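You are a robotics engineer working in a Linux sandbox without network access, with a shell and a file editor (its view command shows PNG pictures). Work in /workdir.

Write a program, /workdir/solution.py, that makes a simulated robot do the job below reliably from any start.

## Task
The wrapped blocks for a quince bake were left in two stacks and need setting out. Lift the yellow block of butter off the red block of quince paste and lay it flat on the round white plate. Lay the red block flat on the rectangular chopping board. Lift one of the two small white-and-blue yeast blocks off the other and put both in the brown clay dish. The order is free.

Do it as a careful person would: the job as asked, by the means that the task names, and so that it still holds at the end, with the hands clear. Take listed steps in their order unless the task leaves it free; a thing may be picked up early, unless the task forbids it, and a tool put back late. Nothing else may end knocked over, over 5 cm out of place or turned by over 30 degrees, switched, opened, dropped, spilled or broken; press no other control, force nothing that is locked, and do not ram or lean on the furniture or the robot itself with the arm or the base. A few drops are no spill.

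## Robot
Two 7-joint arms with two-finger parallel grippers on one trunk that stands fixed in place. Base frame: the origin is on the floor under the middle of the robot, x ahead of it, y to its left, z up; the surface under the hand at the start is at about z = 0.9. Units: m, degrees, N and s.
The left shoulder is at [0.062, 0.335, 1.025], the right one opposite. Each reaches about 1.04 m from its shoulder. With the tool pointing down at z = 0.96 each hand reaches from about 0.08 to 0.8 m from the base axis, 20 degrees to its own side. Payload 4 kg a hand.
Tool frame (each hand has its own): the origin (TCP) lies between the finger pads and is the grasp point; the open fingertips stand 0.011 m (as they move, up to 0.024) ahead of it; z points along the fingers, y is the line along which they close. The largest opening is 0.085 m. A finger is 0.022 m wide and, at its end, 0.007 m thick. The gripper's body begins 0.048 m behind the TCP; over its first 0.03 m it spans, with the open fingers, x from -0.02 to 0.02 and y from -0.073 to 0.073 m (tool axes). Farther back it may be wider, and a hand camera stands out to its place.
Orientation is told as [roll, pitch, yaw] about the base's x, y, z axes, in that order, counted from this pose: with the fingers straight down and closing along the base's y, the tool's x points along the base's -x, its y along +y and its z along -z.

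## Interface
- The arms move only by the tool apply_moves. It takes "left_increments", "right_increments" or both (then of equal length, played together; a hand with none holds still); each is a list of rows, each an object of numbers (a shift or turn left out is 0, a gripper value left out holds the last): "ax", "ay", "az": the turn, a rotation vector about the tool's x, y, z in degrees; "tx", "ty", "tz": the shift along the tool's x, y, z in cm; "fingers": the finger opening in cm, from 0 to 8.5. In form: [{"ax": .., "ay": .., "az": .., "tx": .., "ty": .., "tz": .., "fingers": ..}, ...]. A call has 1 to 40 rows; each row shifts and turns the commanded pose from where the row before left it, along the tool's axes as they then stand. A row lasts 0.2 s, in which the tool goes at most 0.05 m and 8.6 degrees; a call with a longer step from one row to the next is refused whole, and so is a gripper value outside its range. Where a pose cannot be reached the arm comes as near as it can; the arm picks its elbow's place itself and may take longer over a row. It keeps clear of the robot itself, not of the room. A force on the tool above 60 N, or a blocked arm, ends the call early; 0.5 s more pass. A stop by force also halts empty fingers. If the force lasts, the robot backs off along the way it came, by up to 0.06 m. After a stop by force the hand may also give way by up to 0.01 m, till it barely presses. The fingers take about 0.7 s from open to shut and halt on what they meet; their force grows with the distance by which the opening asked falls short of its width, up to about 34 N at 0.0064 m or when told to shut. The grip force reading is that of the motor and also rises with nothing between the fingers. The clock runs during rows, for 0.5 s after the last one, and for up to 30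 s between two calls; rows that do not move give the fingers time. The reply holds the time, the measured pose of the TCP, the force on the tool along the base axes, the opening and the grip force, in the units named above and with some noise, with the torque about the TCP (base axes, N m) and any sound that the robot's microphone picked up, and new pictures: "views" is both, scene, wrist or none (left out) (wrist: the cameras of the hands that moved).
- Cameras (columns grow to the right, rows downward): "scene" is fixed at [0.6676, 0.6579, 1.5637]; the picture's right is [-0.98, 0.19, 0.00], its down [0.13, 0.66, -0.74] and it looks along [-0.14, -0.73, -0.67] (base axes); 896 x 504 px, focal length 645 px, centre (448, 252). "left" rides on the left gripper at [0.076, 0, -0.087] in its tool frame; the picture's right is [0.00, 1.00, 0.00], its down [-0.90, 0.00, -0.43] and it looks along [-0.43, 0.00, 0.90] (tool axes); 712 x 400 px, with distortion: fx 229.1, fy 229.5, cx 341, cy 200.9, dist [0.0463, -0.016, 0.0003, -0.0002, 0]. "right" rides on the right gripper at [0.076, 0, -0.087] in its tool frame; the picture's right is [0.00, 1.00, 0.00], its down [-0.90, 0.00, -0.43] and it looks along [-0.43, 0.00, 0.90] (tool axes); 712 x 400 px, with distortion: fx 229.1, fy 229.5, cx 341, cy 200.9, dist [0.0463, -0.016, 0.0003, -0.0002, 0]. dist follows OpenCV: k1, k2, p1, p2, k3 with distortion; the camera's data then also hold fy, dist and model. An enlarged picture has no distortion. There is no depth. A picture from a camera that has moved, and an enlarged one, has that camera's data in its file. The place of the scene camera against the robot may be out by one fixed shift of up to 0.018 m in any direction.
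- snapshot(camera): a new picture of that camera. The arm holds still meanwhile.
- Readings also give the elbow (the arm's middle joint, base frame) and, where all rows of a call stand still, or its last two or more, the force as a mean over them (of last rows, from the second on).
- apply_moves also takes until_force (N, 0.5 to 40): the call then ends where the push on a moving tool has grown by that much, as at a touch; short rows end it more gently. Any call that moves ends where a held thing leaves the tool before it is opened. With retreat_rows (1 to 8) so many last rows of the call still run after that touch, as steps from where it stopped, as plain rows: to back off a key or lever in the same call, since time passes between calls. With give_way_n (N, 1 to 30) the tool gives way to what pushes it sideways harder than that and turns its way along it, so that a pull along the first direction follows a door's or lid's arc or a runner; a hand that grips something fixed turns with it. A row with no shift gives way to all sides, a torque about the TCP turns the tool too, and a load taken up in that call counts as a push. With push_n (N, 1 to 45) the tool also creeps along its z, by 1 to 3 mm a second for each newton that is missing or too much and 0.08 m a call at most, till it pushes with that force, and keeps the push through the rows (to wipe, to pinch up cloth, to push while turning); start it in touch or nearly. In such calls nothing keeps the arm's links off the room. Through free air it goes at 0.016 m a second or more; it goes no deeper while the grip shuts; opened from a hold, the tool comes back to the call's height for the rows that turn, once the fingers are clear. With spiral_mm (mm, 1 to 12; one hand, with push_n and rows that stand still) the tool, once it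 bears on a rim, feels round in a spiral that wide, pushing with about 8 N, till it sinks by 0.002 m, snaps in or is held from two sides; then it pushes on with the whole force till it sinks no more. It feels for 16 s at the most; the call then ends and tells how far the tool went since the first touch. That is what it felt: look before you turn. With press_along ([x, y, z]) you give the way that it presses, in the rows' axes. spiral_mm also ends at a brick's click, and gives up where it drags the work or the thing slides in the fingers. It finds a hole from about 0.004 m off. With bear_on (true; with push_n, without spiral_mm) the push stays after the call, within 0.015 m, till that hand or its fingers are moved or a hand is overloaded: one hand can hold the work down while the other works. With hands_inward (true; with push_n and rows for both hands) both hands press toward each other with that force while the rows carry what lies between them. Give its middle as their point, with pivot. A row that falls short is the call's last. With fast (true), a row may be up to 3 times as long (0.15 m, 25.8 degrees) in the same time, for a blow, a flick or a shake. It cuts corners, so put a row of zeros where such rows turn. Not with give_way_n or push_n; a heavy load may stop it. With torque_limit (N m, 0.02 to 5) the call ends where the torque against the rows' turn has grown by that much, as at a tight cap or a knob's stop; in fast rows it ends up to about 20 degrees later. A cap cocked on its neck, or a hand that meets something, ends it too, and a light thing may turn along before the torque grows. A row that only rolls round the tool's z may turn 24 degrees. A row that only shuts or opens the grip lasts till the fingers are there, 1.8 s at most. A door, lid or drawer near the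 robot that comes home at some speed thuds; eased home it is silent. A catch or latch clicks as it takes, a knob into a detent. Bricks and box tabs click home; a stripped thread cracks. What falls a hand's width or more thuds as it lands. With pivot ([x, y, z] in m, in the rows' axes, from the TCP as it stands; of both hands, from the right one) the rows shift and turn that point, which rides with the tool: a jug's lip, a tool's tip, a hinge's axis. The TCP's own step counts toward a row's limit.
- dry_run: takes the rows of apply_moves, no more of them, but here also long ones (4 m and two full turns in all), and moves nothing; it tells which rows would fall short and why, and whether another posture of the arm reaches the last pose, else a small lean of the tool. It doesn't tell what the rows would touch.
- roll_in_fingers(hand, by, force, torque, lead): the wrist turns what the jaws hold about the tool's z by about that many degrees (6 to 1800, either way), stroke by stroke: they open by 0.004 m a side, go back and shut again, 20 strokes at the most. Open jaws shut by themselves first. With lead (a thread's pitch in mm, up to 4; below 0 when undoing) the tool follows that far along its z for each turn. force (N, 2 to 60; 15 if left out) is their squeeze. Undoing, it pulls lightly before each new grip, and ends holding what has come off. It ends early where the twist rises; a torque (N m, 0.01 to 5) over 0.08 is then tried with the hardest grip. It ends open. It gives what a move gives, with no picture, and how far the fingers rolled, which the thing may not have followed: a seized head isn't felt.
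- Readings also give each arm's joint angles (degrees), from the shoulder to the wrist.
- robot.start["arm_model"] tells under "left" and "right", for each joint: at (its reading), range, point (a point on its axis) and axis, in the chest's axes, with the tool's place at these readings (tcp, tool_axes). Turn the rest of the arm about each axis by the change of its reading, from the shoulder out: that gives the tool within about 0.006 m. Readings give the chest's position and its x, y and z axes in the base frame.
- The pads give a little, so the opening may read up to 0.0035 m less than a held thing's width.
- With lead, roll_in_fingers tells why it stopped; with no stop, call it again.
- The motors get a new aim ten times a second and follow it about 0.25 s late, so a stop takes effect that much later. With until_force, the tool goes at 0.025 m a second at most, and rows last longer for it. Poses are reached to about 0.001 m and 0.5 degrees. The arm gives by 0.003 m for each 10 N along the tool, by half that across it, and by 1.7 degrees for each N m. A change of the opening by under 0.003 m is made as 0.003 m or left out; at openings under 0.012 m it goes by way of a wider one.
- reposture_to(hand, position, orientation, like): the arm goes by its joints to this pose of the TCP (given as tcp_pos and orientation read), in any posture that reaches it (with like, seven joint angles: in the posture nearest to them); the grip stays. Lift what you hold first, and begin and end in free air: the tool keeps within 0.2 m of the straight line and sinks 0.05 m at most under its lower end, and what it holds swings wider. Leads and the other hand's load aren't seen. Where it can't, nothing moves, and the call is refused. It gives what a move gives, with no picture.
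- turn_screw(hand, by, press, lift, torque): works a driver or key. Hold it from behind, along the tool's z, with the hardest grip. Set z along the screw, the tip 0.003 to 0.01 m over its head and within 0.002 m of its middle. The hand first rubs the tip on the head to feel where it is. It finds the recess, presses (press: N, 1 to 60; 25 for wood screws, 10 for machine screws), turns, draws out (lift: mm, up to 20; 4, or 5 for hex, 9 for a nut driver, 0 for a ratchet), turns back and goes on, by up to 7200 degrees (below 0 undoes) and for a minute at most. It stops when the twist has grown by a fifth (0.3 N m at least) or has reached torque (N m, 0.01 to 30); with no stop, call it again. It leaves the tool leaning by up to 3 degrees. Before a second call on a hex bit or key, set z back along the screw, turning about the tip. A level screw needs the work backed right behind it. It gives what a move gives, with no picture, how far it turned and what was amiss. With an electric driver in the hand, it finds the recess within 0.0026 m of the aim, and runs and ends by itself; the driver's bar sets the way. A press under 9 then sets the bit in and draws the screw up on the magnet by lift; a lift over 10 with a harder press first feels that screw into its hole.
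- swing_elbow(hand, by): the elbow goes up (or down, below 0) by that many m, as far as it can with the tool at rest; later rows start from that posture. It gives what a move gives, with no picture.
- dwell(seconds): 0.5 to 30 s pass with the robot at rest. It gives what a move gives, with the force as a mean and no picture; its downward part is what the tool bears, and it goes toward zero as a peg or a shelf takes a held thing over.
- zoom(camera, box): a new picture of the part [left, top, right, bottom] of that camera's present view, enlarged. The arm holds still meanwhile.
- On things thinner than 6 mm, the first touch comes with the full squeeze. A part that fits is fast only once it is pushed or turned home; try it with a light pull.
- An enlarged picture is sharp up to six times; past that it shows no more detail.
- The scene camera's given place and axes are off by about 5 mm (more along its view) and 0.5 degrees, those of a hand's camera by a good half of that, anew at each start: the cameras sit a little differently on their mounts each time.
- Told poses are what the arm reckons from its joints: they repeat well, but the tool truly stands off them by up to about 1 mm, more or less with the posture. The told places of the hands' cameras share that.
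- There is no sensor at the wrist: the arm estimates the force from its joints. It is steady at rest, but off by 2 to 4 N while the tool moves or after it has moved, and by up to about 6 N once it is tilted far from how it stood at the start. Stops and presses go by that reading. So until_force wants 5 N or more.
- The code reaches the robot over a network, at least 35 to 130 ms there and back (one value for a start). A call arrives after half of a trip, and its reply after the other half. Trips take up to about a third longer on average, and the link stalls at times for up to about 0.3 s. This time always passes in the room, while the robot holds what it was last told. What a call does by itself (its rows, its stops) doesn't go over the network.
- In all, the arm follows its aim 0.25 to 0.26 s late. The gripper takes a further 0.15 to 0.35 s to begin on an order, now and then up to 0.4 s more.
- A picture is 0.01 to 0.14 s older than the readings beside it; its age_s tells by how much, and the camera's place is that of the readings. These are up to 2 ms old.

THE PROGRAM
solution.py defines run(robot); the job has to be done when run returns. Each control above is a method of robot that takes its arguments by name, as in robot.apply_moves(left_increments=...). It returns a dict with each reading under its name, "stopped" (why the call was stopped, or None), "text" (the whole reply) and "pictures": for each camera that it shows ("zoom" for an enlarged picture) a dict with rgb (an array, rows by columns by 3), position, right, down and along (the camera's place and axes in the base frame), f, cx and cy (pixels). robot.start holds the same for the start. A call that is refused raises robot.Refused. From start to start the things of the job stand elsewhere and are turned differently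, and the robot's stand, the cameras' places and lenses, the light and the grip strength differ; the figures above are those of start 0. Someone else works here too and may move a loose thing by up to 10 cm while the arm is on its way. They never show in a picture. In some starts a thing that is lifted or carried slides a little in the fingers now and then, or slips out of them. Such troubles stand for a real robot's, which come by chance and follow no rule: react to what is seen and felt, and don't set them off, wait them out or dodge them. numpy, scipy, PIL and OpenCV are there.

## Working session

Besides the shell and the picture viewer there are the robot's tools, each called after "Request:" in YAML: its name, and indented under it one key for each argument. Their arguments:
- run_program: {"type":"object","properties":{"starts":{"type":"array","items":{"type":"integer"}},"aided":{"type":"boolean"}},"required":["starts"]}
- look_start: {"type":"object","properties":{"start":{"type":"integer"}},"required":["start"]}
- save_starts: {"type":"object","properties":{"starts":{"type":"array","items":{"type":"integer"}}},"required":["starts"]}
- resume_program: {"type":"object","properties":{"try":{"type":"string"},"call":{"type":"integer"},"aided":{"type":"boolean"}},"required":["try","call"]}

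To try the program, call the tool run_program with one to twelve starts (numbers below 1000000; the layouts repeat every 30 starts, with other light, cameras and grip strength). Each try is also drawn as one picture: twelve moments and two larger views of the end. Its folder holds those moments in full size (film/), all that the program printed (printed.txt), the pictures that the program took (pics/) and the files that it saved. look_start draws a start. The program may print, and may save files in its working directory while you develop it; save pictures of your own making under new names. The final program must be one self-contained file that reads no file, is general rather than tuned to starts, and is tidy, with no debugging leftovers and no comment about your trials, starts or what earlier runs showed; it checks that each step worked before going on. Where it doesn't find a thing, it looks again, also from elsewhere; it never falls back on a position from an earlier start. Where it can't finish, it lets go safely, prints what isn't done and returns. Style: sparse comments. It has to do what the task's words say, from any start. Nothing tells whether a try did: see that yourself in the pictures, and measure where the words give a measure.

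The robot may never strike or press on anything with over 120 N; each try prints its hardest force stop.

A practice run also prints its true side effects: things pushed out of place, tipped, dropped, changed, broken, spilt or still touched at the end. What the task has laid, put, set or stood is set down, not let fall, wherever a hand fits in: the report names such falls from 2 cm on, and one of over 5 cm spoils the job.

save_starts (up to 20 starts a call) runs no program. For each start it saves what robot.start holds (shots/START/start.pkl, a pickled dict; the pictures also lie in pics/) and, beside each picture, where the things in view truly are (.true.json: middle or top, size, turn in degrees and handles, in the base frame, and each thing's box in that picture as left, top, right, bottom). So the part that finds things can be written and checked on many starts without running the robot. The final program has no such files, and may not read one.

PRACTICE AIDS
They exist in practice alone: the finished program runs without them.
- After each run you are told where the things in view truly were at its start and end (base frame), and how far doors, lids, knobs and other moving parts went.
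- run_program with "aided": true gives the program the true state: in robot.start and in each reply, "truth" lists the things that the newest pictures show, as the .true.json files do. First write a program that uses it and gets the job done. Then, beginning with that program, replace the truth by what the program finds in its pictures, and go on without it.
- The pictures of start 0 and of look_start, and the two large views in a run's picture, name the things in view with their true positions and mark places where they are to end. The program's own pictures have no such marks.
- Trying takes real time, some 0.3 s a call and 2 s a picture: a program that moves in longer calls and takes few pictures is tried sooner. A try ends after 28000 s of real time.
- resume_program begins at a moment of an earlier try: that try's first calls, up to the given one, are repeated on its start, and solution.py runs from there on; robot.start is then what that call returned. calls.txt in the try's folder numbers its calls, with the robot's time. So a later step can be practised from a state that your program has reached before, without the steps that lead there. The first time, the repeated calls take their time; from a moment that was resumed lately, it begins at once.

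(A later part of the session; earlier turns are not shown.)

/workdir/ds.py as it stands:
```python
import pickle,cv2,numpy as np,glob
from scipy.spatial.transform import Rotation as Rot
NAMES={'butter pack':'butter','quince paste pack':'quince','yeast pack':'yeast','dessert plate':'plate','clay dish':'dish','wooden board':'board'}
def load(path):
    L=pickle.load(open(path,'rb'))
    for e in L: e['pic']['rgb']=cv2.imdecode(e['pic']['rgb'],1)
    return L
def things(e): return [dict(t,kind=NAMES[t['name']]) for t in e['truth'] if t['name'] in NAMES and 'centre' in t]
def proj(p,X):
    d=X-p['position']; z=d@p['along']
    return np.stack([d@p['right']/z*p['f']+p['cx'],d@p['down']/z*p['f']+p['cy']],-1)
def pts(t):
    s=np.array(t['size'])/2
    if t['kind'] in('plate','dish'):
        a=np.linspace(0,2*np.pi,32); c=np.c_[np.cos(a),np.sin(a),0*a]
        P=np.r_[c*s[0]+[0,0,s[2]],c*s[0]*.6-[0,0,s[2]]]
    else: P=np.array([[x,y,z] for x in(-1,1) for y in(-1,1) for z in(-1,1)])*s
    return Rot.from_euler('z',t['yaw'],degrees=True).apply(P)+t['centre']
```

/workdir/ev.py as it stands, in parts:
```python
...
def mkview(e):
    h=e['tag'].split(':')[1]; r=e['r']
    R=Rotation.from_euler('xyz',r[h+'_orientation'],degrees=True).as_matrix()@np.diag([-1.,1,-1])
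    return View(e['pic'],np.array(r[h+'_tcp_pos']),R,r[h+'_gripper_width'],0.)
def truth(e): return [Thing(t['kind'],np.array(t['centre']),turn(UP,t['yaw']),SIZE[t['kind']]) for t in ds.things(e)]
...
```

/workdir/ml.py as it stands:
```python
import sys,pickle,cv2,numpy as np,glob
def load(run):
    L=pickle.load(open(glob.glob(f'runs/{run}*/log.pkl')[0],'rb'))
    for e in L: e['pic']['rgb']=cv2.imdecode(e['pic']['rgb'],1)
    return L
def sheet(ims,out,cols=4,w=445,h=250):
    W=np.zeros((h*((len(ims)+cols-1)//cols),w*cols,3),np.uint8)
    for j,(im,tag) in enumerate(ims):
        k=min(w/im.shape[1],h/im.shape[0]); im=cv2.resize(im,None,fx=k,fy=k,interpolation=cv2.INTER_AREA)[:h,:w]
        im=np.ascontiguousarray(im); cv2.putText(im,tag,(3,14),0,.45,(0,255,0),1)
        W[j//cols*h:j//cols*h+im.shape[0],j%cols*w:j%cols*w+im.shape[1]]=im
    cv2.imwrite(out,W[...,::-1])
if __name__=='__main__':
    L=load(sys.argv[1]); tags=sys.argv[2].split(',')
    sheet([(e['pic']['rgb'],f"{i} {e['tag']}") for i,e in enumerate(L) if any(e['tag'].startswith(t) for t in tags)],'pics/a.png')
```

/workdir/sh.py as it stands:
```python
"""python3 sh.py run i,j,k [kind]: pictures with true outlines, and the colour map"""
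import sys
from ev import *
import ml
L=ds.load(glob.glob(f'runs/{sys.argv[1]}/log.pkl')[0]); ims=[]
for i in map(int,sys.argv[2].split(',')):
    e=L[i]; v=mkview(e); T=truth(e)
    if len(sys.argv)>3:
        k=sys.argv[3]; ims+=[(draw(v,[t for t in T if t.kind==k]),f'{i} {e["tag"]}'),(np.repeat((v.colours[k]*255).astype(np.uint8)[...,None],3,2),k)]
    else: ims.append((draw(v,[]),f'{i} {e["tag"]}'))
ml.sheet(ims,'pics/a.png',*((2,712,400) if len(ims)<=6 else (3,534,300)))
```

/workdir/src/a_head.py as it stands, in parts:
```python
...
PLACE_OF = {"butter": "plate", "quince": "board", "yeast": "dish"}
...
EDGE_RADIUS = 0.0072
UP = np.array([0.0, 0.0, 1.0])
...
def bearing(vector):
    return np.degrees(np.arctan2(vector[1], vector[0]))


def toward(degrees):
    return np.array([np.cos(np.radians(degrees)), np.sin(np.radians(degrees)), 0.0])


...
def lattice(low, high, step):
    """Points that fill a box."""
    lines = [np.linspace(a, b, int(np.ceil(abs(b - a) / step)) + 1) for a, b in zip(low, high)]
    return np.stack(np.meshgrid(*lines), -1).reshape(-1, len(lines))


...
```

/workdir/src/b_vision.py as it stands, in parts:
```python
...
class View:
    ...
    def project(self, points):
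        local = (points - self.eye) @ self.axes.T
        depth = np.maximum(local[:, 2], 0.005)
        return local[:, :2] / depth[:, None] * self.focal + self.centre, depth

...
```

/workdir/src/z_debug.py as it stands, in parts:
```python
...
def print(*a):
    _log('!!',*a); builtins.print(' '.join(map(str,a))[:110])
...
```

```bash
cd /workdir && lg(){ grep -v "cpu\|   mv " runs/$1/log.txt | cut -c1-150; }; lg 010_start15 | sed -n '/  survey /,$p' | head -24; echo; grep -B12 -A8 "did not close" runs/010_start0/log.txt | sed 's/elb.*j67 \[[^]]*\]//' | cut -c1-150; echo; lg 010_start17 | grep "plate" | head -14
```

```text
  survey plate plate [0.4523 0.3211 0.9075] up2 tilt0 yaw0 m0.86 | err [ 1.3 -1.9 -2.5] true yaw-86 tilt0
  survey board board [0.7403 0.1976 0.9085] up2 tilt0 yaw53 m0.96 | err [ 0.3  1.6 -0.5] true yaw-128 tilt0
  survey dish dish [ 0.5602 -0.3712  0.92  ] up2 tilt0 yaw1 m0.94 | err [ 0.2  0.8 -1. ] true yaw90 tilt0
  survey butter butter [ 0.4471 -0.0084  0.97  ] up2 tilt0 yaw89 m0.76 | err [1.1 1.6 0. ] true yaw-90 tilt0
  survey quince quince [ 0.4399 -0.0207  0.935 ] up1 tilt0 yaw-0 m0.61 | err [ -6.1 -10.7  10. ] true yaw0 tilt0
  survey second yeast yeast [ 0.445  -0.171   0.9205] up2 tilt0 yaw91 m0.99 | err [-1.  -1.   3.5] true yaw-90 tilt0
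  survey first yeast yeast [ 0.445  -0.171   0.9555] up2 tilt0 yaw91 m0.99 | err [-1.  -1.   3.5] true yaw-90 tilt0
>> set_out ['butter']
   pic 2 ['locate'] [187, 0, 581, 221]
   pic 3 ['locate'] [147, 75, 535, 292]
     cand butter [ 0.4471 -0.0112  0.977 ] up2 tilt0 yaw90 m0.51 | err [ 1.1 -1.2  7. ] true yaw-90 tilt0
     cand butter [ 0.4471 -0.0112  0.977 ] up2 tilt0 yaw90 m0.51 | err [ 1.1 -1.2  7. ] true yaw-90 tilt0
     cand butter [ 0.4555 -0.0116  0.9663] up1 tilt6 yaw90 m0.67 | err [ 9.5 -1.6 -3.7] true yaw-90 tilt0
   pic 4 ['leads'] [124, 26, 623, 306]
     cand butter [ 0.4463 -0.0105  0.97  ] up2 tilt0 yaw91 m0.96 | err [ 0.3 -0.5  0. ] true yaw-90 tilt0
     cand butter [ 0.4375 -0.0197  1.    ] up0 tilt0 yaw-89 m0.68 | err [-8.5 -9.7 30. ] true yaw-90 tilt0
     cand butter [0.4412 0.018  0.925 ] up2 tilt0 yaw-0 m0.61 | err [ -4.8  28.  -45. ] true yaw-90 tilt0
   pic 5 ['locate'] [189, 0, 583, 221]
   pic 6 ['locate'] [146, 72, 536, 291]
     cand butter [ 0.4473 -0.0122  0.9765] up2 tilt0 yaw90 m0.55 | err [ 1.3 -2.2  6.5] true yaw-90 tilt0
     cand butter [ 0.4472 -0.0122  0.9766] up2 tilt0 yaw90 m0.55 | err [ 1.2 -2.2  6.6] true yaw-90 tilt0
     cand butter [ 0.4554 -0.0122  0.9663] up1 tilt6 yaw90 m0.66 | err [ 9.4 -2.2 -3.7] true yaw-90 tilt0
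   pic 7 ['leads'] [68, 22, 565, 301]
     cand butter [ 0.4465 -0.0125  0.97  ] up2 tilt0 yaw91 m0.90 | err [ 0.5 -2.5  0. ] true yaw-90 tilt0

   refit False yeast [ 0.5588 -0.0904  0.9425] up2 tilt0 yaw-102 m0.78 | err [-21.2 -20.4  -9.5] true yaw-90 tilt0 
   locate  yeast [ 0.5768 -0.0696  0.955 ] up0 tilt0 yaw90 m0.80 | err [-3.2  0.4  3. ] true yaw-90 tilt0 
>> pick ['first yeast']
   mv r 1  t 88.0 [0.5153, -0.1116, 1.084] [0.0, 25.0, -153.7] w 0.0651 0.1 F [0.6, -1.6, 1.0]   
   mv r 5  t 89.5 [0.5563, -0.0688, 1.0051] [0.3, 25.0, 179.7] w 0.0651 0.1 F [-1.0, -1.6, 1.8]   
   pic 26 ['seen_by'] [127, 96, 557, 337]
   seen_by  yeast [ 0.5785 -0.0712  0.955 ] up0 tilt0 yaw90 m0.82 | err [-1.5 -1.2  3. ] true yaw-90 tilt0 ['trim', -2.9, 3.4]
   mv r 1  t 90.4 [0.5576, -0.072, 1.0027] [-0.2, 25.1, 179.5] w 0.0651 0.0 F [-0.9, -1.7, 1.2]   
   mv r 9 8 t 92.8 [0.5765, -0.0705, 0.9649] [-0.2, 25.1, 179.5] w 0.0651 0.1 F [-1.3, -1.0, 2.0]   
   pic 27 ['seen_by'] [57, 78, 628, 400]
   seen_by  yeast [ 0.5804 -0.0708  0.955 ] up0 tilt0 yaw88 m0.89 | err [ 0.4 -0.8  3. ] true yaw-90 tilt0 ['trim', -2.9, 1.1]
   mv r 1  t 94.1 [0.5765, -0.0707, 0.9652] [-0.3, 25.2, 179.5] w 0.04 32.8 F [-1.4, -1.0, 2.4]   
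!! first yeast: the fingers did not close on the first yeast
   mv r 17 6 t 95.2 [0.5766, -0.0706, 0.9652] [-0.3, 25.2, 179.5] w 0.04 33.0 F [-1.3, -1.1, 2.3]  stopped in row 3 (right hand): the force on the too
   mv r 1  t 96.2 [0.5766, -0.0706, 0.9652] [-0.3, 25.2, 179.5] w 0.0519 0.1 F [-1.1, -0.8, 1.8]   
   mv r 5  t 97.8 [0.5514, -0.0713, 1.0191] [-0.3, 25.2, 179.5] w 0.0519 0.1 F [-0.4, -0.6, 0.7]   
   mv r 1  t 99.1 [0.5515, -0.0711, 1.0196] [-0.3, 25.2, 179.5] w 0.0847 0.1 F [-0.4, -0.5, 0.9]   
   mv r 6  t 101.0 [0.4719, -0.0835, 1.0645] [0.3, 24.8, -148.3] w 0.0851 0.0 F [0.6, -0.9, 0.9]   
   pic 28 ['locate'] [193, 20, 583, 239]
   mv r 2  t 102.3 [0.5381, -0.0937, 1.0632] [-0.2, 24.7, -153.0] w 0.0847 0.1 F [0.4, -0.5, 1.7]   
   pic 29 ['locate'] [144, 72, 536, 292]

     cand plate [0.4706 0.4823 0.9075] up2 tilt0 yaw0 m0.99 | err [-1.4  0.3 -2.5] true yaw-131 tilt0
     cand plate [0.7489 0.1567 0.9075] up2 tilt0 yaw7 m0.20 | err [ 276.9 -325.3   -2.5] true yaw-131 tilt0
     cand plate [0.6822 0.1562 0.9075] up2 tilt0 yaw8 m0.12 | err [ 210.2 -325.8   -2.5] true yaw-131 tilt0
     cand plate [0.3006 0.0189 0.9075] up2 tilt0 yaw42 m0.22 | err [-171.4 -463.1   -2.5] true yaw-131 tilt0
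     cand plate [0.2969 0.0865 0.9075] up2 tilt0 yaw22 m0.11 | err [-175.1 -395.5   -2.5] true yaw-131 tilt0
     cand plate [0.6834 0.1528 0.9075] up2 tilt0 yaw-19 m0.11 | err [ 211.4 -329.2   -2.5] true yaw-131 tilt0
  survey plate plate [0.4706 0.4823 0.9075] up2 tilt0 yaw0 m0.99 | err [-1.4  0.3 -2.5] true yaw-131 tilt0
   refit True plate [0.4713 0.4822 0.9075] up2 tilt0 yaw-1 m0.89 | err [-0.7  0.2 -2.5] true yaw-131 tilt0 
   refit True plate [0.4712 0.4823 0.9075] up2 tilt0 yaw9 m0.84 | err [-0.8  0.3 -2.5] true yaw-131 tilt0 
   refit True plate [0.4718 0.4824 0.9075] up2 tilt0 yaw15 m0.92 | err [-0.2  0.4 -2.5] true yaw-131 tilt0 
   refit True plate [0.4726 0.4812 0.9075] up2 tilt0 yaw13 m0.89 | err [ 0.6 -0.8 -2.5] true yaw-131 tilt0 
  survey plate plate [0.4726 0.4812 0.9075] up2 tilt0 yaw13 m0.89 | err [ 0.6 -0.8 -2.5] true yaw-131 tilt0
```

```bash
cd /workdir && python3 sh.py 010_start15 2,3 butter && cp pics/a.png pics/b.png; lg(){ grep -v "cpu\|   mv " runs/$1/log.txt | cut -c1-150; }; lg 010_start0 | grep -B14 "did not close" | head -12;  lg 010_start0 | grep "survey.*yeast"| head -2; python3 sh.py 010_start0 24,25 yeast; python3 -c "
import cv2,numpy as np
a=np.vstack([cv2.imread('pics/b.png'),cv2.imread('pics/a.png')]); cv2.imwrite('pics/a.png',cv2.resize(a,None,fx=.8,fy=.8,interpolation=cv2.INTER_AREA))"; sed -n '/put \[.butter/,/set_out \[.quince/p' runs/010_start17/log.txt | sed 's/elb.*j67 \[[^]]*\]//' | grep -v "cand\|cpu\|pic" | cut -c1-150
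```

```text
     cand dish [ 0.7475 -0.1926  0.92  ] up2 tilt0 yaw1 m0.92 | err [-3.5 -1.6 -1. ] true yaw156 tilt0
   locate  dish [ 0.7475 -0.1926  0.92  ] up2 tilt0 yaw1 m0.92 | err [-3.5 -1.6 -1. ] true yaw156 tilt0 
   pic 24 ['locate'] [190, 17, 588, 240]
   pic 25 ['locate'] [143, 72, 538, 294]
     cand yeast [ 0.5767 -0.0697  0.9473] up0 tilt0 yaw90 m0.80 | err [-3.3  0.3 -4.7] true yaw-90 tilt0
     cand yeast [ 0.5767 -0.0697  0.9473] up0 tilt0 yaw180 m0.80 | err [-3.3  0.3 -4.7] true yaw-90 tilt0
     cand yeast [ 0.5769 -0.0695  0.9465] up0 tilt0 yaw90 m0.80 | err [-3.1  0.5 -5.5] true yaw-90 tilt0
   refit False yeast [ 0.5588 -0.0904  0.9425] up2 tilt0 yaw-102 m0.78 | err [-21.2 -20.4  -9.5] true yaw-90 tilt0 
   locate  yeast [ 0.5768 -0.0696  0.955 ] up0 tilt0 yaw90 m0.80 | err [-3.2  0.4  3. ] true yaw-90 tilt0 
>> pick ['first yeast']
   pic 26 ['seen_by'] [127, 96, 557, 337]
   seen_by  yeast [ 0.5785 -0.0712  0.955 ] up0 tilt0 yaw90 m0.82 | err [-1.5 -1.2  3. ] true yaw-90 tilt0 ['trim', -2.9, 3.4]
  survey second yeast yeast [ 0.5588 -0.0904  0.9425] up2 tilt0 yaw-102 m0.78 | err [-21.2 -20.4  -9.5] true yaw-90 tilt0
  survey first yeast yeast [ 0.5588 -0.0904  0.9775] up2 tilt0 yaw-102 m0.78 | err [-21.2 -20.4  25.5] true yaw-90 tilt0
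>> put ['butter']
   mv l 22  t 34.1 [0.47, 0.4828, 0.9765] [0.2, 25.2, -179.9] w 0.0557 18.3 F [-2.8, -2.0, -4.2]   
   in-hand best 0.66 at [12.  4.] unslid 0.63
   refit True plate [0.4713 0.4822 0.9075] up2 tilt0 yaw-1 m0.89 | err [-0.7  0.2 -2.5] true yaw-131 tilt0 
   check_load  butter [0.4828 0.4828 0.9655] up2 tilt0 yaw180 m0.99 | err [11.8 -0.2 -3.5] true yaw0 tilt0 
   mv l 2  t 35.2 [0.4584, 0.4814, 0.9806] [0.1, 24.7, 180.0] w 0.0557 18.5 F [-2.1, 0.4, -3.7]   
   in-hand best 0.68 at [12. -2.] unslid 0.65
   refit True plate [0.4712 0.4823 0.9075] up2 tilt0 yaw9 m0.84 | err [-0.8  0.3 -2.5] true yaw-131 tilt0 
   check_load  butter [0.4711 0.4814 0.9756] up2 tilt0 yaw180 m0.99 | err [11.1  0.4  2.6] true yaw0 tilt0 
   mv l 1  t 36.1 [0.4584, 0.4832, 0.9809] [0.1, 24.7, -180.0] w 0.0557 18.4 F [-2.3, 0.5, -4.4]   
   mv l 8 7 t 38.3 [0.459, 0.4819, 0.944] [-0.3, 25.1, 179.8] w 0.0557 18.8 F [-1.2, -2.8, -1.8]   
   mv l 11 6 t 40.5 [0.4594, 0.4825, 0.935] [-0.1, 25.1, 180.0] w 0.0557 18.2 F [-1.4, 0.2, -1.4]  stopped in row 8 (left hand): the force on the tool
   in-hand best 0.77 at [2. 0.] unslid 0.77
   refit True plate [0.4718 0.4824 0.9075] up2 tilt0 yaw15 m0.92 | err [-0.2  0.4 -2.5] true yaw-131 tilt0 
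   check_load  butter [0.4602 0.4825 0.928 ] up2 tilt0 yaw180 m0.99 | err [-1.8 -0.5  0. ] true yaw0 tilt5 
   mv l 1  t 41.8 [0.4593, 0.4824, 0.935] [-0.1, 25.1, 180.0] w 0.0683 0.1 F [-2.5, 0.4, -0.7]   
   mv l 5  t 43.4 [0.4326, 0.4823, 0.9893] [-0.1, 25.1, 180.0] w 0.0683 0.1 F [-4.9, 1.9, -1.9]   
   mv l 1  t 44.5 [0.4327, 0.4823, 0.9893] [-0.1, 25.1, 180.0] w 0.0851 0.0 F [-4.7, 1.9, -2.0]   
   mv l 5  t 46.1 [0.3442, 0.3986, 1.0399] [-0.2, 25.2, -166.9] w 0.0851 0.2 F [-2.6, 0.4, -1.7]   
   mv l 3  t 47.5 [0.4168, 0.4661, 1.0393] [0.4, 24.7, -160.0] w 0.0851 0.2 F [-1.7, 0.3, -2.2]   
   refit True plate [0.4726 0.4812 0.9075] up2 tilt0 yaw13 m0.89 | err [ 0.6 -0.8 -2.5] true yaw-131 tilt0 
   locate  butter [0.4627 0.4825 0.929 ] up2 tilt0 yaw-0 m0.82 | err [ 0.7 -0.5  1. ] true yaw0 tilt5 
>> set_out ['quince']
```

View /workdir/pics/a.png

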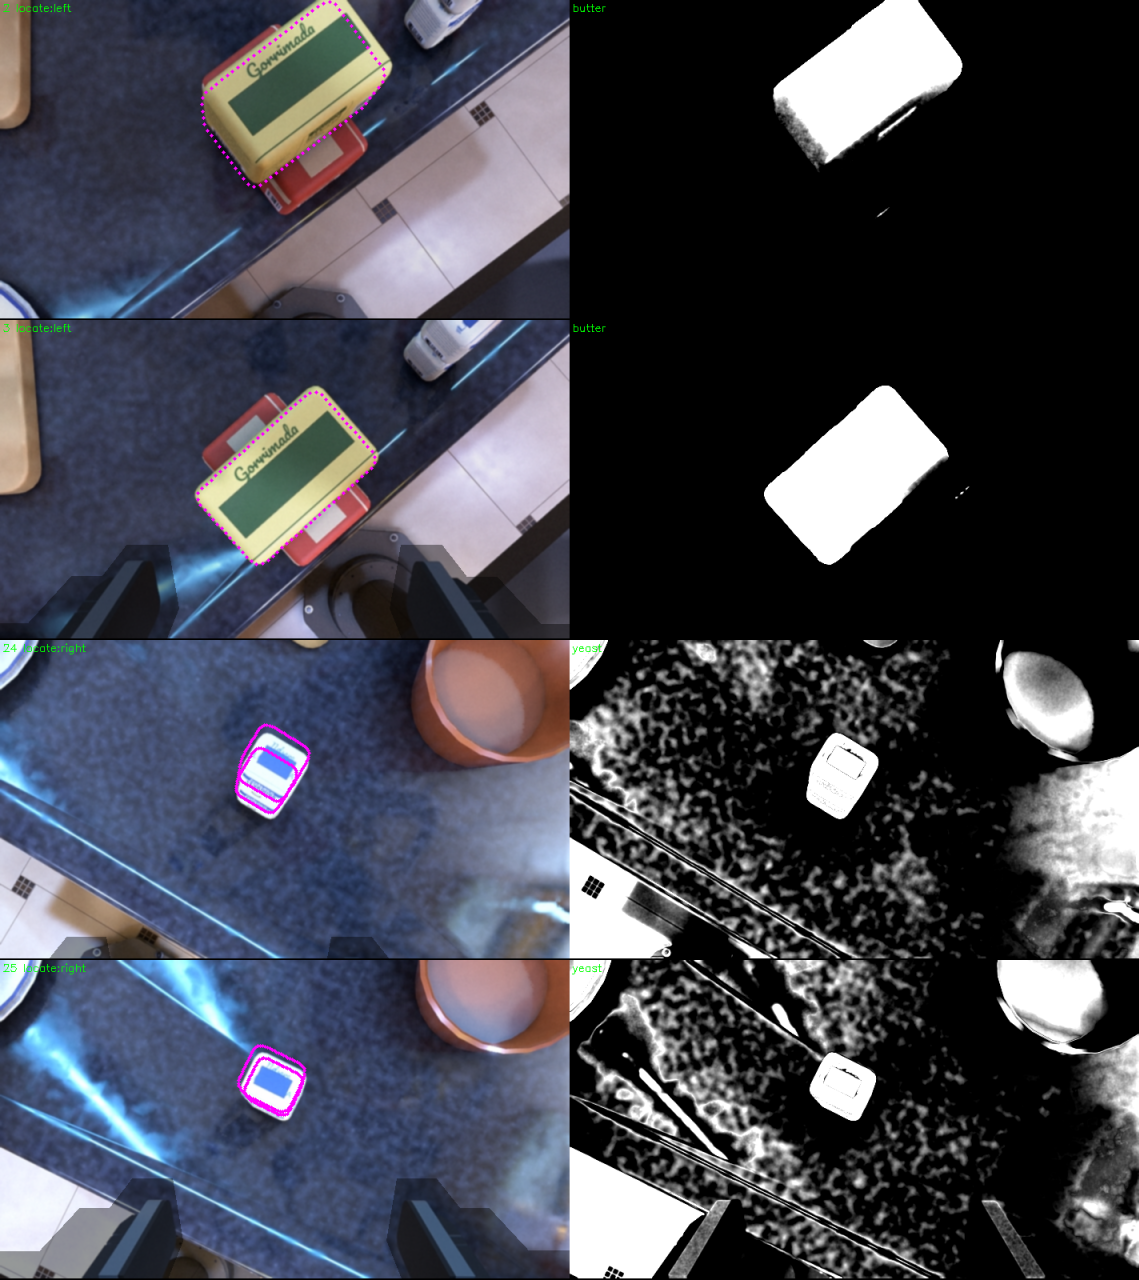

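```bash
cd /workdir && grep -h "refit False" runs/009*/log.txt runs/010*/log.txt | cut -c1-120 | sort | uniq -c | head; cat > hand_ev.py <<'E'
import sys
from ev import *
def run(variants,runs):
  res={k:[] for k in variants}
  for f in sorted(sum([glob.glob(f'runs/{p}*/log.pkl') for p in runs],[])):
    L=ds.load(f); ref=None
    for i,e in enumerate(L):
        if not e['tag'].startswith(('remember','check_load')): continue
        v=mkview(e); h=e['tag'].split(':')[1]
        R=Rotation.from_euler('xyz',e['r'][h+'_orientation'],degrees=True).as_matrix()@np.diag([-1.,1,-1])
        T=[t for t in truth(e) if t.kind in PLACE_OF]
        if not T: continue
        b=min(T,key=lambda t:np.linalg.norm(t.pos-v.tcp))
        if e['tag'].startswith('remember'):
            half=np.array(b.size)/2; lo,hi=EDGE_RADIUS/2-half,half-EDGE_RADIUS/2; lo[2]=hi[2]=half[2]
            ref=(v,R,b,lo,hi); continue
        v0,R0,b0,lo,hi=ref
        loc0=(b0.pos-v0.tcp)@R0; d=b.pos-(v.tcp+R@loc0); fw=toward(bearing(R[:,0])); true=np.array([d@fw,-d[2]])*1000
        for k,fn in variants.items():
            est,best,uns=fn(v0,R0,b0,lo,hi,v,R,fw); res[k].append((f[5:16],i,b.kind,true,est,best,uns))
  for k,r in res.items():
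    for kind in PLACE_OF:
        q=[x for x in r if x[2]==kind]; err=np.array([x[4]-x[3] for x in q]); print(k,kind,len(q),'sd',err.std(0).round(1),'max',abs(err).max(0).round(1),'best min/med',np.percentile([x[5] for x in q],[0,10,50]).round(2))
    for x in r:
        if abs(x[4]-x[3]).max()>4.5: print('    ',x[:3],x[3].round(1),x[4].round(),round(x[5],2),round(x[6],2))
def make(sig,amax):
    def img(v):
        g=np.sqrt(v.rgb); return g-cv2.GaussianBlur(g,(0,0),sig*v.focal/.11) if sig else g
    def pat(v,im,P):
        px=v.project(P.reshape(-1,3))[0].reshape(len(P),-1,2).astype(np.float32)
        s=cv2.remap(im,px,None,cv2.INTER_LINEAR); s=(s-s.mean(1,keepdims=True)).reshape(len(P),-1); return s/(np.linalg.norm(s,axis=1,keepdims=True)+1e-6)
    def fn(v0,R0,b0,lo,hi,v,R,fw):
        face=(b0.pos+lattice(lo,hi,b0.size[0]/36)@b0.rot.T-v0.tcp)@R0; face=face[face[:,0]>-.03]
        p=pat(v0,img(v0),v0.tcp+face[None]@R0.T)[0]
        g=lattice((-amax,-.004),(amax,.032),.001); sl=np.outer(g[:,0],fw)-np.outer(g[:,1],UP)
        l=pat(v,img(v),v.tcp+face@R.T+sl[:,None])@p
        return g[l.argmax()]*1000,l.max(),l[np.hypot(*g.T)<.003].max()
    return fn
run({'raw':make(0,.012),'hp4':make(.004,.012),'hp2':make(.002,.012)},['009','010'])
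E
time python3 hand_ev.py
```

```text
      1    refit False dish [ 0.7474 -0.1921  0.92  ] up2 tilt0 yaw-9 m0.79 | err [-3.6 -1.1 -1. ] true yaw156 tilt0 trim 
      1    refit False yeast [ 0.5588 -0.0904  0.9425] up2 tilt0 yaw-102 m0.78 | err [-21.2 -20.4  -9.5] true yaw-90 tilt0 
raw butter 27 sd [4.5 2.6] max [12.9  6.1] best min/med [0.65 0.7  0.74]
raw quince 26 sd [0.7 1.4] max [1.7 4.5] best min/med [0.86 0.87 0.9 ]
raw yeast 54 sd [0.9 2. ] max [2.8 5. ] best min/med [0.74 0.76 0.95]
     ('009_start0/', 7, 'butter') [-0.4  5.2] [11.  3.] 0.72 0.64
     ('009_start11', 8, 'butter') [-0.9  0.2] [12. -4.] 0.72 0.69
     ('009_start11', 25, 'yeast') [-0.  3.] [-2.  8.] 0.95 0.92
     ('009_start12', 65, 'yeast') [-0.3 -0.6] [-1.  4.] 0.74 0.74
     ('009_start12', 66, 'yeast') [0.3 0.2] [-1.  5.] 0.74 0.73
     ('010_start0/', 8, 'butter') [-0.1 -0.6] [1. 4.] 0.71 0.71
     ('010_start17', 7, 'butter') [-0.5  0.3] [12.  5.] 0.65 0.6
     ('010_start17', 8, 'butter') [0.1 0.4] [12. -1.] 0.65 0.62
     ('010_start8/', 8, 'butter') [ 3.8 -4.1] [4. 2.] 0.77 0.77
hp4 butter 27 sd [1.6 5.2] max [ 4.4 17.8] best min/med [0.32 0.38 0.55]
hp4 quince 26 sd [0.7 0.7] max [1.5 1.5] best min/med [0.52 0.56 0.76]
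hp4 yeast 54 sd [0.9 1.5] max [2.2 4. ] best min/med [0.72 0.76 0.93]
     ('009_start11', 8, 'butter') [-0.9  0.2] [ 0. 18.] 0.32 0.25
     ('010_start0/', 7, 'butter') [-0.4 -0.2] [0. 5.] 0.44 0.39
     ('010_start0/', 8, 'butter') [-0.1 -0.6] [1. 5.] 0.44 0.42
     ('010_start17', 7, 'butter') [-0.5  0.3] [ 1. 18.] 0.47 0.37
     ('010_start8/', 7, 'butter') [ 0.6 -2.8] [-3.  2.] 0.46 0.42
     ('010_start8/', 8, 'butter') [ 3.8 -4.1] [3. 4.] 0.4 0.4
hp2 butter 27 sd [2.6 8.3] max [ 7.6 29.5] best min/med [0.08 0.27 0.39]
hp2 quince 26 sd [0.6 0.7] max [1.3 2.4] best min/med [0.41 0.5  0.77]
hp2 yeast 54 sd [0.8 1.4] max [2.2 4.5] best min/med [0.63 0.74 0.9 ]
     ('009_start0/', 7, 'butter') [-0.4  5.2] [-8. 10.] 0.29 0.19
     ('009_start0/', 8, 'butter') [-0.1  5.1] [ 2. 18.] 0.3 0.19
     ('009_start11', 8, 'butter') [-0.9  0.2] [ 1. 21.] 0.28 -0.06
     ('010_start0/', 7, 'butter') [-0.4 -0.2] [-3.  6.] 0.35 0.19
     ('010_start0/', 8, 'butter') [-0.1 -0.6] [-3.  5.] 0.32 0.18
     ('010_start17', 7, 'butter') [-0.5  0.3] [ 2. 18.] 0.46 0.23
     ('010_start17', 8, 'butter') [0.1 0.4] [ 2. 19.] 0.39 0.34
     ('010_start8/', 7, 'butter') [ 0.6 -2.8] [-4. -2.] 0.32 0.3
     ('010_start8/', 8, 'butter') [ 3.8 -4.1] [4. 7.] 0.32 0.28
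     ('010_start9/', 13, 'butter') [-0.8 -0.5] [ 3. 29.] 0.08 0.03
real	0m29.312s
user	0m51.630s
sys	0m1.751s
```

```bash
cd /workdir && ls && wc -l src/* && cat src/a_head.py src/b_vision.py
```

```text
__pycache__
aided1.py
build.sh
bundle.py
cal.py
col.py
ds.py
ev.py
hand_ev.py
ml.py
mont.py
pics
runs
sh.py
shots
show.py
solution.py
src
start0
sub.py
  139 src/a_head.py
  231 src/b_vision.py
  138 src/c_arm.py
  184 src/d_plan.py
  345 src/e_job.py
   62 src/z_debug.py
 1099 total
"""Set out the wrapped blocks: butter on the plate, quince paste on the board, yeast in the dish.

Things are found by fitting their known shapes to their outlines in the hand cameras' pictures.
"""
import itertools
from dataclasses import dataclass, replace
from functools import lru_cache

import cv2
import numpy as np
from scipy.ndimage import maximum_filter
from scipy.spatial.transform import Rotation

COUNTER = 0.9
SIZE = {
    "butter": (0.10, 0.06, 0.04),
    "quince": (0.11, 0.07, 0.05),
    "yeast": (0.04, 0.035, 0.035),
    "plate": (0.189, 0.189, 0.015),
    "dish": (0.143, 0.143, 0.04),
    "board": (0.279, 0.199, 0.017),
}
PLACE_OF = {"butter": "plate", "quince": "board", "yeast": "dish"}
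# Height above the counter by distance from the middle.
PROFILE = {
    "plate": ((0.0, 0.06, 0.085, 0.095), (0.008, 0.009, 0.02, 0.02)),
    "dish": ((0.0, 0.055, 0.066, 0.072), (0.006, 0.006, 0.042, 0.042)),
}
FOOT_RADIUS = {"plate": 0.055, "dish": 0.06}
EDGE_RADIUS = 0.0072
UP = np.array([0.0, 0.0, 1.0])
SIGNS = np.array(list(itertools.product((-1.0, 1.0), repeat=3)))


# ---------------------------------------------------------------- shapes

def turn(axis, degrees):
    return Rotation.from_rotvec(np.multiply(axis, degrees), degrees=True).as_matrix()


def wrap(degrees):
    return (degrees + 180) % 360 - 180


def bearing(vector):
    return np.degrees(np.arctan2(vector[1], vector[0]))


def toward(degrees):
    return np.array([np.cos(np.radians(degrees)), np.sin(np.radians(degrees)), 0.0])


def apart(a, b):
    return float(np.hypot(a[0] - b[0], a[1] - b[1]))


def lattice(low, high, step):
    """Points that fill a box."""
    lines = [np.linspace(a, b, int(np.ceil(abs(b - a) / step)) + 1) for a, b in zip(low, high)]
    return np.stack(np.meshgrid(*lines), -1).reshape(-1, len(lines))


@lru_cache(maxsize=None)
def hull_of(kind, size):
    half = np.array(size) / 2
    if kind in PROFILE:
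        ring = np.array([toward(a) for a in range(0, 360, 8)])
        return np.vstack([ring * half[0] + UP * half[2], ring * FOOT_RADIUS[kind] - UP * half[2]])
    if kind == "board":
        arc = np.array([toward(a) for a in range(0, 91, 15)])
        return np.vstack([s * (half + 0.02 * (arc - [1, 1, 0])) for s in SIGNS])
    ball = lattice((0, 0, 0), (1, 1, 1), 0.5)[1:]
    ball /= np.linalg.norm(ball, axis=1, keepdims=True)
    return np.vstack([s * (half + EDGE_RADIUS * (ball - 1)) for s in SIGNS])


@dataclass(eq=False)
class Thing:
    kind: str
    pos: np.ndarray
    rot: np.ndarray
    size: tuple
    match: float = 0.0

    def hull(self):
        return self.pos + hull_of(self.kind, self.size) @ self.rot.T

    @property
    def top(self):
        return self.hull()[:, 2].max()

    @property
    def bottom(self):
        return self.hull()[:, 2].min()

    @property
    def upright_axis(self):
        return int(np.argmax(abs(self.rot[2])))

    @property
    def tilt(self):
        return np.degrees(np.arccos(min(1.0, abs(self.rot[2]).max())))

    def levelled(self):
        axis = self.rot[:, self.upright_axis]
        fix = Rotation.align_vectors(UP, axis * np.sign(axis[2]))[0].as_matrix()
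        return replace(self, rot=fix @ self.rot)

    def gap(self, points):
        """Distance of each point from the thing, below zero inside it."""
        local = (points - self.pos) @ self.rot
        if self.kind in PROFILE:
            radius = np.hypot(local[:, 0], local[:, 1])
            radii, heights = PROFILE[self.kind]
            height = points[:, 2] - COUNTER
            above = height - np.interp(radius, radii, heights)
            inward = np.interp(height, heights[1:3], radii[1:3]) - radius
            on_wall = (height > heights[1]) & (height < heights[2])
            above = np.where(on_wall, np.minimum(height - heights[1], inward), above)
            return np.maximum(above, radius - radii[-1])
        excess = abs(local) - np.array(self.size) / 2
        return np.linalg.norm(np.maximum(excess, 0), axis=1) + np.minimum(excess.max(1), 0)


def fingertip_lead(opening):
    """How far the fingertips stand ahead of the TCP."""
    return np.sqrt(0.057 ** 2 - max(opening / 2 - 0.005, 0) ** 2) - 0.033


def hand_boxes(opening):
    """Fingers, their links, the gripper's body and the camera as boxes in the tool's frame."""
    inner, tip = opening / 2, fingertip_lead(opening)
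    boxes = []
    for s in (-1, 1):
        boxes += [((-0.011, s * inner, tip - 0.02), (0.011, s * (inner + 0.008), tip)),
                  ((-0.013, s * inner, tip - 0.04), (0.013, s * (inner + 0.015), tip - 0.02)),
                  ((-0.02, s * (inner + 0.003), -0.048), (0.02, s * (inner + 0.03), tip - 0.045))]
    return boxes + [((-0.02, -0.073, -0.078), (0.02, 0.073, -0.048)),
                    ((-0.065, -0.045, -0.16), (0.1, 0.045, -0.08))]


# ---------------------------------------------------------------- vision

GOOD_MATCH = 0.7
# How far a fit may shift (m) and turn (rad) a thing, along and about three axes.
SLIDING = (0.05, 0.05, 1e-5, 1e-5, 1e-5, 1.0)
NEARLY_SLIDING = (0.05, 0.05, 0.003, 1e-5, 1e-5, 1.0)
LEVEL = (0.05, 0.05, 0.02, 1e-5, 1e-5, 1.0)
FREE = (0.05, 0.05, 0.02, 0.2, 0.2, 1.0)
# How far from the outline (m) edges are sought, in each round of a fit.
COARSE = (0.014, 0.012, 0.007)
FINE = (0.006, 0.005, 0.004, 0.003, 0.003)


def ramp(x, a, b):
    return np.clip((x - a) / (b - a), 0, 1)


def colour_maps(rgb):
    """For each kind of thing, how well each pixel's colour suits it."""
    hue, sat, val = cv2.split(cv2.cvtColor(rgb, cv2.COLOR_RGB2HSV))

    def hues(low, high, soft):
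        return ramp(abs(wrap(hue - (low + high) / 2)), (high - low) / 2 + soft, (high - low) / 2)

    white = ramp(sat, 0.36, 0.24) * ramp(val, 0.45, 0.65)
    blue = hues(218, 236, 6) * ramp(sat, 0.2, 0.3) * ramp(val + sat, 0.85, 1.05)
    pale = ramp(rgb[..., 0], 0.4, 0.6) * hues(215, 420, 20) * ramp(sat, 0.36, 0.24)
    pale = np.maximum(pale, ramp(sat, 0.3, 0.2) * ramp(val, 0.42, 0.58))
    glaring = ramp(rgb.min(2), 0.9, 0.96) * ramp(rgb[..., 2] - rgb[..., 0], 0.015, 0)
    return {
        "butter": np.maximum(hues(47, 165, 8) * ramp(sat, 0.02, 0.08) * ramp(val, 0.12, 0.22), 0.7 * glaring),
        "quince": hues(-20, 6, 8) * ramp(sat, 0.2, 0.32) * ramp(val, 0.22, 0.36),
        "yeast": np.maximum(np.maximum(pale, blue), white * ramp(rgb[..., 0], 0.6, 0.75)),
        "plate": np.maximum(white, blue),
        "dish": hues(4, 22, 14) * ramp(sat, 0.22, 0.42) * ramp(val, 0.1, 0.25),
        "board": hues(22, 62, 8) * ramp(sat, 0.02, 0.07) * ramp(sat, 0.7, 0.55) * ramp(val, 0.3, 0.45),
    }


class View:
    """An enlarged (so undistorted) picture, with the hand that took it masked out."""

    def __init__(self, picture, tcp, axes, opening, trim):
        self.axes = np.array([picture[k] for k in ("right", "down", "along")])
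        self.eye = picture["position"] + trim * self.axes[2]
        self.focal = picture["f"]
        self.centre = np.array([picture["cx"], picture["cy"]]) - 0.5
        self.rgb = cv2.GaussianBlur(picture["rgb"].astype(np.float32) / 255, (0, 0), 0.8)
        self.colours = colour_maps(self.rgb)
        self.tcp, self.across, self.opening = tcp, axes[:, 1], opening
        *self.fingers, self.palm, _ = (
            tcp + (np.add(low, high) / 2 + SIGNS * (abs(np.subtract(high, low)) / 2 + 0.003)) @ axes.T
            for low, high in hand_boxes(opening))

    def project(self, points):
        local = (points - self.eye) @ self.axes.T
        depth = np.maximum(local[:, 2], 0.005)
        return local[:, :2] / depth[:, None] * self.focal + self.centre, depth

    def visible(self, blocks, thing=None):
        """Where the picture is not covered by these blocks or the hand. Fingers don't hide a thing between them."""
        covers = [self.palm] + [replace(b, size=tuple(np.add(b.size, 0.005))).hull() for b in blocks]
        if thing is None or abs((thing.hull() - self.tcp) @ self.across).max() > self.opening / 2 + 0.008:
            covers += self.fingers
        mask = np.ones(self.rgb.shape[:2], np.float32)
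        for points in covers:
            cv2.fillConvexPoly(mask, cv2.convexHull(self.project(points)[0].astype(np.int32)), 0)
        return mask

    def patterns(self, patches):
        """What the picture shows at each patch of points, freed of brightness and contrast."""
        pixels = self.project(patches.reshape(-1, 3))[0].reshape(len(patches), -1, 2).astype(np.float32)
        shades = np.sqrt(cv2.remap(self.rgb, pixels, None, cv2.INTER_LINEAR))
        shades = (shades - shades.mean(1, keepdims=True)).reshape(len(patches), -1)
        return shades / (np.linalg.norm(shades, axis=1, keepdims=True) + 1e-6)

    def from_above(self, image, corner, cell, shape):
        """The image laid onto a level grid whose first cell is at corner."""
        plane = self.axes @ np.column_stack([[cell, 0, 0], [0, cell, 0], corner - self.eye])
        lens = np.array([[self.focal, 0, self.centre[0]], [0, self.focal, self.centre[1]], [0, 0, 1]])
        return cv2.warpPerspective(image, lens @ plane, shape, flags=cv2.INTER_LINEAR | cv2.WARP_INVERSE_MAP)

    def outline(self, thing, count=80):
        """Points along the thing's outline, with their outward normals in the picture."""
        points = thing.hull()
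        pixels, depth = self.project(points)
        ring = cv2.convexHull(pixels.astype(np.float32), returnPoints=False)[:, 0]
        ring = np.append(ring, ring[0])
        sides = np.diff(pixels[ring], axis=0)
        lengths = np.linalg.norm(sides, axis=1)
        ends = np.cumsum(lengths)
        at = (np.arange(count) + 0.5) / count * ends[-1]
        side = np.searchsorted(ends, at)
        a, b = ring[side], ring[side + 1]
        share = 1 - (ends[side] - at) / lengths[side]
        share = share * depth[a] / (share * depth[a] + (1 - share) * depth[b])
        normals = sides[side][:, ::-1] * [1, -1] / lengths[side, None]
        return points[a] + share[:, None] * (points[b] - points[a]), normals

    def edges(self, thing, mask, reach):
        """Seek the thing's edge within reach of each visible outline point.

        Gives the offsets found, their strengths, their slopes by the thing's
        shift and turn, and the size of a pixel there.
        """
        points, normals = self.outline(thing)
        pixels, depth = self.project(points)
        grain = depth / self.focal
        step = max(reach / 12, 0.0004, np.median(grain) / 3)
        half, band = int(np.ceil(reach / step)), max(3, int(0.002 / step))
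        along = np.arange(-half - band, half + band + 1) * step
        spots = (pixels[:, None] + normals[:, None] * (along / grain[:, None])[..., None]).astype(np.float32)
        colour, rgb, clear = (cv2.remap(image, spots, None, cv2.INTER_LINEAR)
                              for image in (self.colours[thing.kind], self.rgb, mask))
        mid = np.arange(band, band + 2 * half + 1)
        total = np.cumsum(np.pad(colour, ((0, 0), (1, 0))), axis=1)
        inside = (total[:, mid] - total[:, mid - band]) / band
        outside = (total[:, mid + band + 1] - total[:, mid + 1]) / band
        jump = np.linalg.norm(rgb[:, mid + 2] - rgb[:, mid - 2], axis=2)
        strength = (0.3 * inside + 0.7 * np.maximum(inside - outside, 0)) * jump / (jump + 0.08)
        strength *= (clear[:, mid - band] > 0.99) & (clear[:, mid + band] > 0.99)
        best = np.argmax(strength * (1 - 0.4 * (along[mid] / reach) ** 2), axis=1)
        seen = clear[:, half:half + 2 * band + 1].min(1) > 0.99
        slant = (normals * (pixels - self.centre)).sum(1) / self.focal
        push = np.column_stack([normals, -slant]) @ self.axes
        slopes = np.hstack([push, np.cross(points - thing.pos, push)])
        return along[mid][best][seen], strength[np.arange(len(best)), best][seen], slopes[seen], grain[seen]


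def fit(thing, views, slack, others=(), reaches=FINE):
    """Move the thing, as far as slack allows, till its outline lies on the pictures' edges."""
    masks = [view.visible([b for b in others if hides(b, thing, view)], thing) for view in views]
    prior = np.diag((0.002 / np.array(slack)) ** 2)
    moved = np.zeros(6)
    for reach in reaches:
        offset, strength, slopes, _ = map(np.concatenate, zip(*(
            view.edges(thing, mask, reach) for view, mask in zip(views, masks))))
        step = np.zeros(6)
        for scale in (reach, reach / 2, reach / 4):
            weight = strength / (1 + ((offset - slopes @ step) / scale) ** 2) ** 2
            weighted = slopes.T * weight
            step = np.linalg.solve(weighted @ slopes + prior, weighted @ offset - prior @ moved)
        moved += step
        thing = replace(thing, pos=thing.pos + step[:3], rot=Rotation.from_rotvec(step[3:]).as_matrix() @ thing.rot)
    return replace(thing, match=min(match(thing, view, mask) for view, mask in zip(views, masks)))


def at_height(thing, height, view):
    """The thing moved along the camera's axis, where a camera errs most, to that height."""
    along = view.axes[2]
    return replace(thing, pos=thing.pos + along * (height - thing.pos[2]) / along[2])


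def slid(thing, views, others):
    """The thing fitted to the views at the height that it has."""
    found = fit(fit(thing, views, SLIDING, others, COARSE), views, NEARLY_SLIDING, others)
    return at_height(found, thing.pos[2], views[-1])


def posed(guess, views, others):
    """The block fitted in height too, and leaning if that suits the views clearly better."""
    start = fit(guess, views, SLIDING, others, COARSE)
    level = fit(start, views, LEVEL, others)
    if not 0.2 < level.match < 0.92:
        return level
    leaning = fit(level, views, FREE, others, COARSE[2:] + FINE)
    return leaning if leaning.tilt > 5 and leaning.match > level.match + 0.06 else level


def hides(block, thing, view):
    nearer = np.linalg.norm(block.pos - view.eye) < np.linalg.norm(thing.pos - view.eye)
    return block.kind in PLACE_OF and (nearer or thing.kind not in PLACE_OF)


def match(thing, view, mask):
    """The share of the visible outline that lies on a clear edge, allowing for the dish's glaze."""
    offset, strength, _, grain = view.edges(thing, mask, 0.004)
    tolerance = 0.0015 + grain + 0.005 * thing.size[0]
    share = (ramp(strength, 0.1, 0.5) * np.exp(-(offset / tolerance) ** 2)).sum() / max(len(offset), 28)
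    return float(share / 0.75 if thing.kind == "dish" else share)


def rests(kind):
    """Size and turn for each way in which a thing of this kind may lie."""
    size = SIZE[kind]
    ways = [(size, np.eye(3))]
    if kind in PLACE_OF:
        on_side = (size, turn((1, 0, 0), 90))
        stacked = (size[:2] + (2 * size[2],), np.eye(3))
        ways += [stacked if kind == "yeast" else on_side, (size, turn((0, 1, 0), 90))]
    return ways


def stencil(kind, length, width, yaw, cell):
    """Weights that reward the thing's colour just inside its top's rim and punish it just outside."""
    line = np.arange(-int(length / cell * 0.7) - 4, int(length / cell * 0.7) + 5) * cell
    x, y = np.meshgrid(line, line)
    if kind in PROFILE:
        out = np.hypot(x, y) - length / 2
    else:
        c, s, _ = toward(yaw)
        out = np.maximum(abs(c * x + s * y) - length / 2, abs(c * y - s * x) - width / 2)
    inner, outer = (out < 0) & (out > -0.016), (out > 0.002) & (out < 0.012)
    return (inner / inner.sum() - 0.6 * outer / outer.sum()).astype(np.float32)


def guesses(kind, views, middle, span, others):
    """The likeliest poses within span of middle, judged by colour alone."""
    cell = 0.003 if kind in PLACE_OF else 0.005
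    cells = int(2 * span / cell)
    floors = {"butter": (0.005, 0.03, 0.05), "quince": (0.0, 0.018), "yeast": (0.003, 0.025)}.get(kind, (0.0,))
    found = []
    for (size, rot), floor in itertools.product(rests(kind), floors):
        length, width, height = abs(rot) @ size
        corner = np.array([middle[0] - span, middle[1] - span, COUNTER + floor + height])
        cover = [b for b in others if b.kind in PLACE_OF and (kind not in PLACE_OF or b.top > corner[2] - 0.01)]
        evidence = sum(view.from_above((view.colours[kind] - 0.4) * view.visible(cover), corner, cell, (cells, cells))
                       for view in views)
        yaws = [0] if kind in PROFILE else range(0, 180, 10 if kind == "board" else 15)
        scores = np.array([cv2.filter2D(evidence, -1, stencil(kind, max(length, width), min(length, width), yaw, cell),
                                        borderType=cv2.BORDER_CONSTANT) for yaw in yaws])
        best = scores.max(0)
        peaks = np.argwhere((best == maximum_filter(best, 15)) & (best > 0.08 * len(views)))
        for row, col in sorted(peaks, key=lambda p: -best[p[0], p[1]])[:3]:
            pos = corner + [col * cell, row * cell, -height / 2]
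            yaw = yaws[scores[:, row, col].argmax()] + (90 if width > length else 0)
            found += [(best[row, col], Thing(kind, pos, turn(UP, yaw + extra) @ rot, size))
                      for extra in ((0, 90) if 0 < abs(length - width) < 0.01 else (0,))]
    return [thing for _, thing in sorted(found, key=lambda f: -f[0])[:20]]
```

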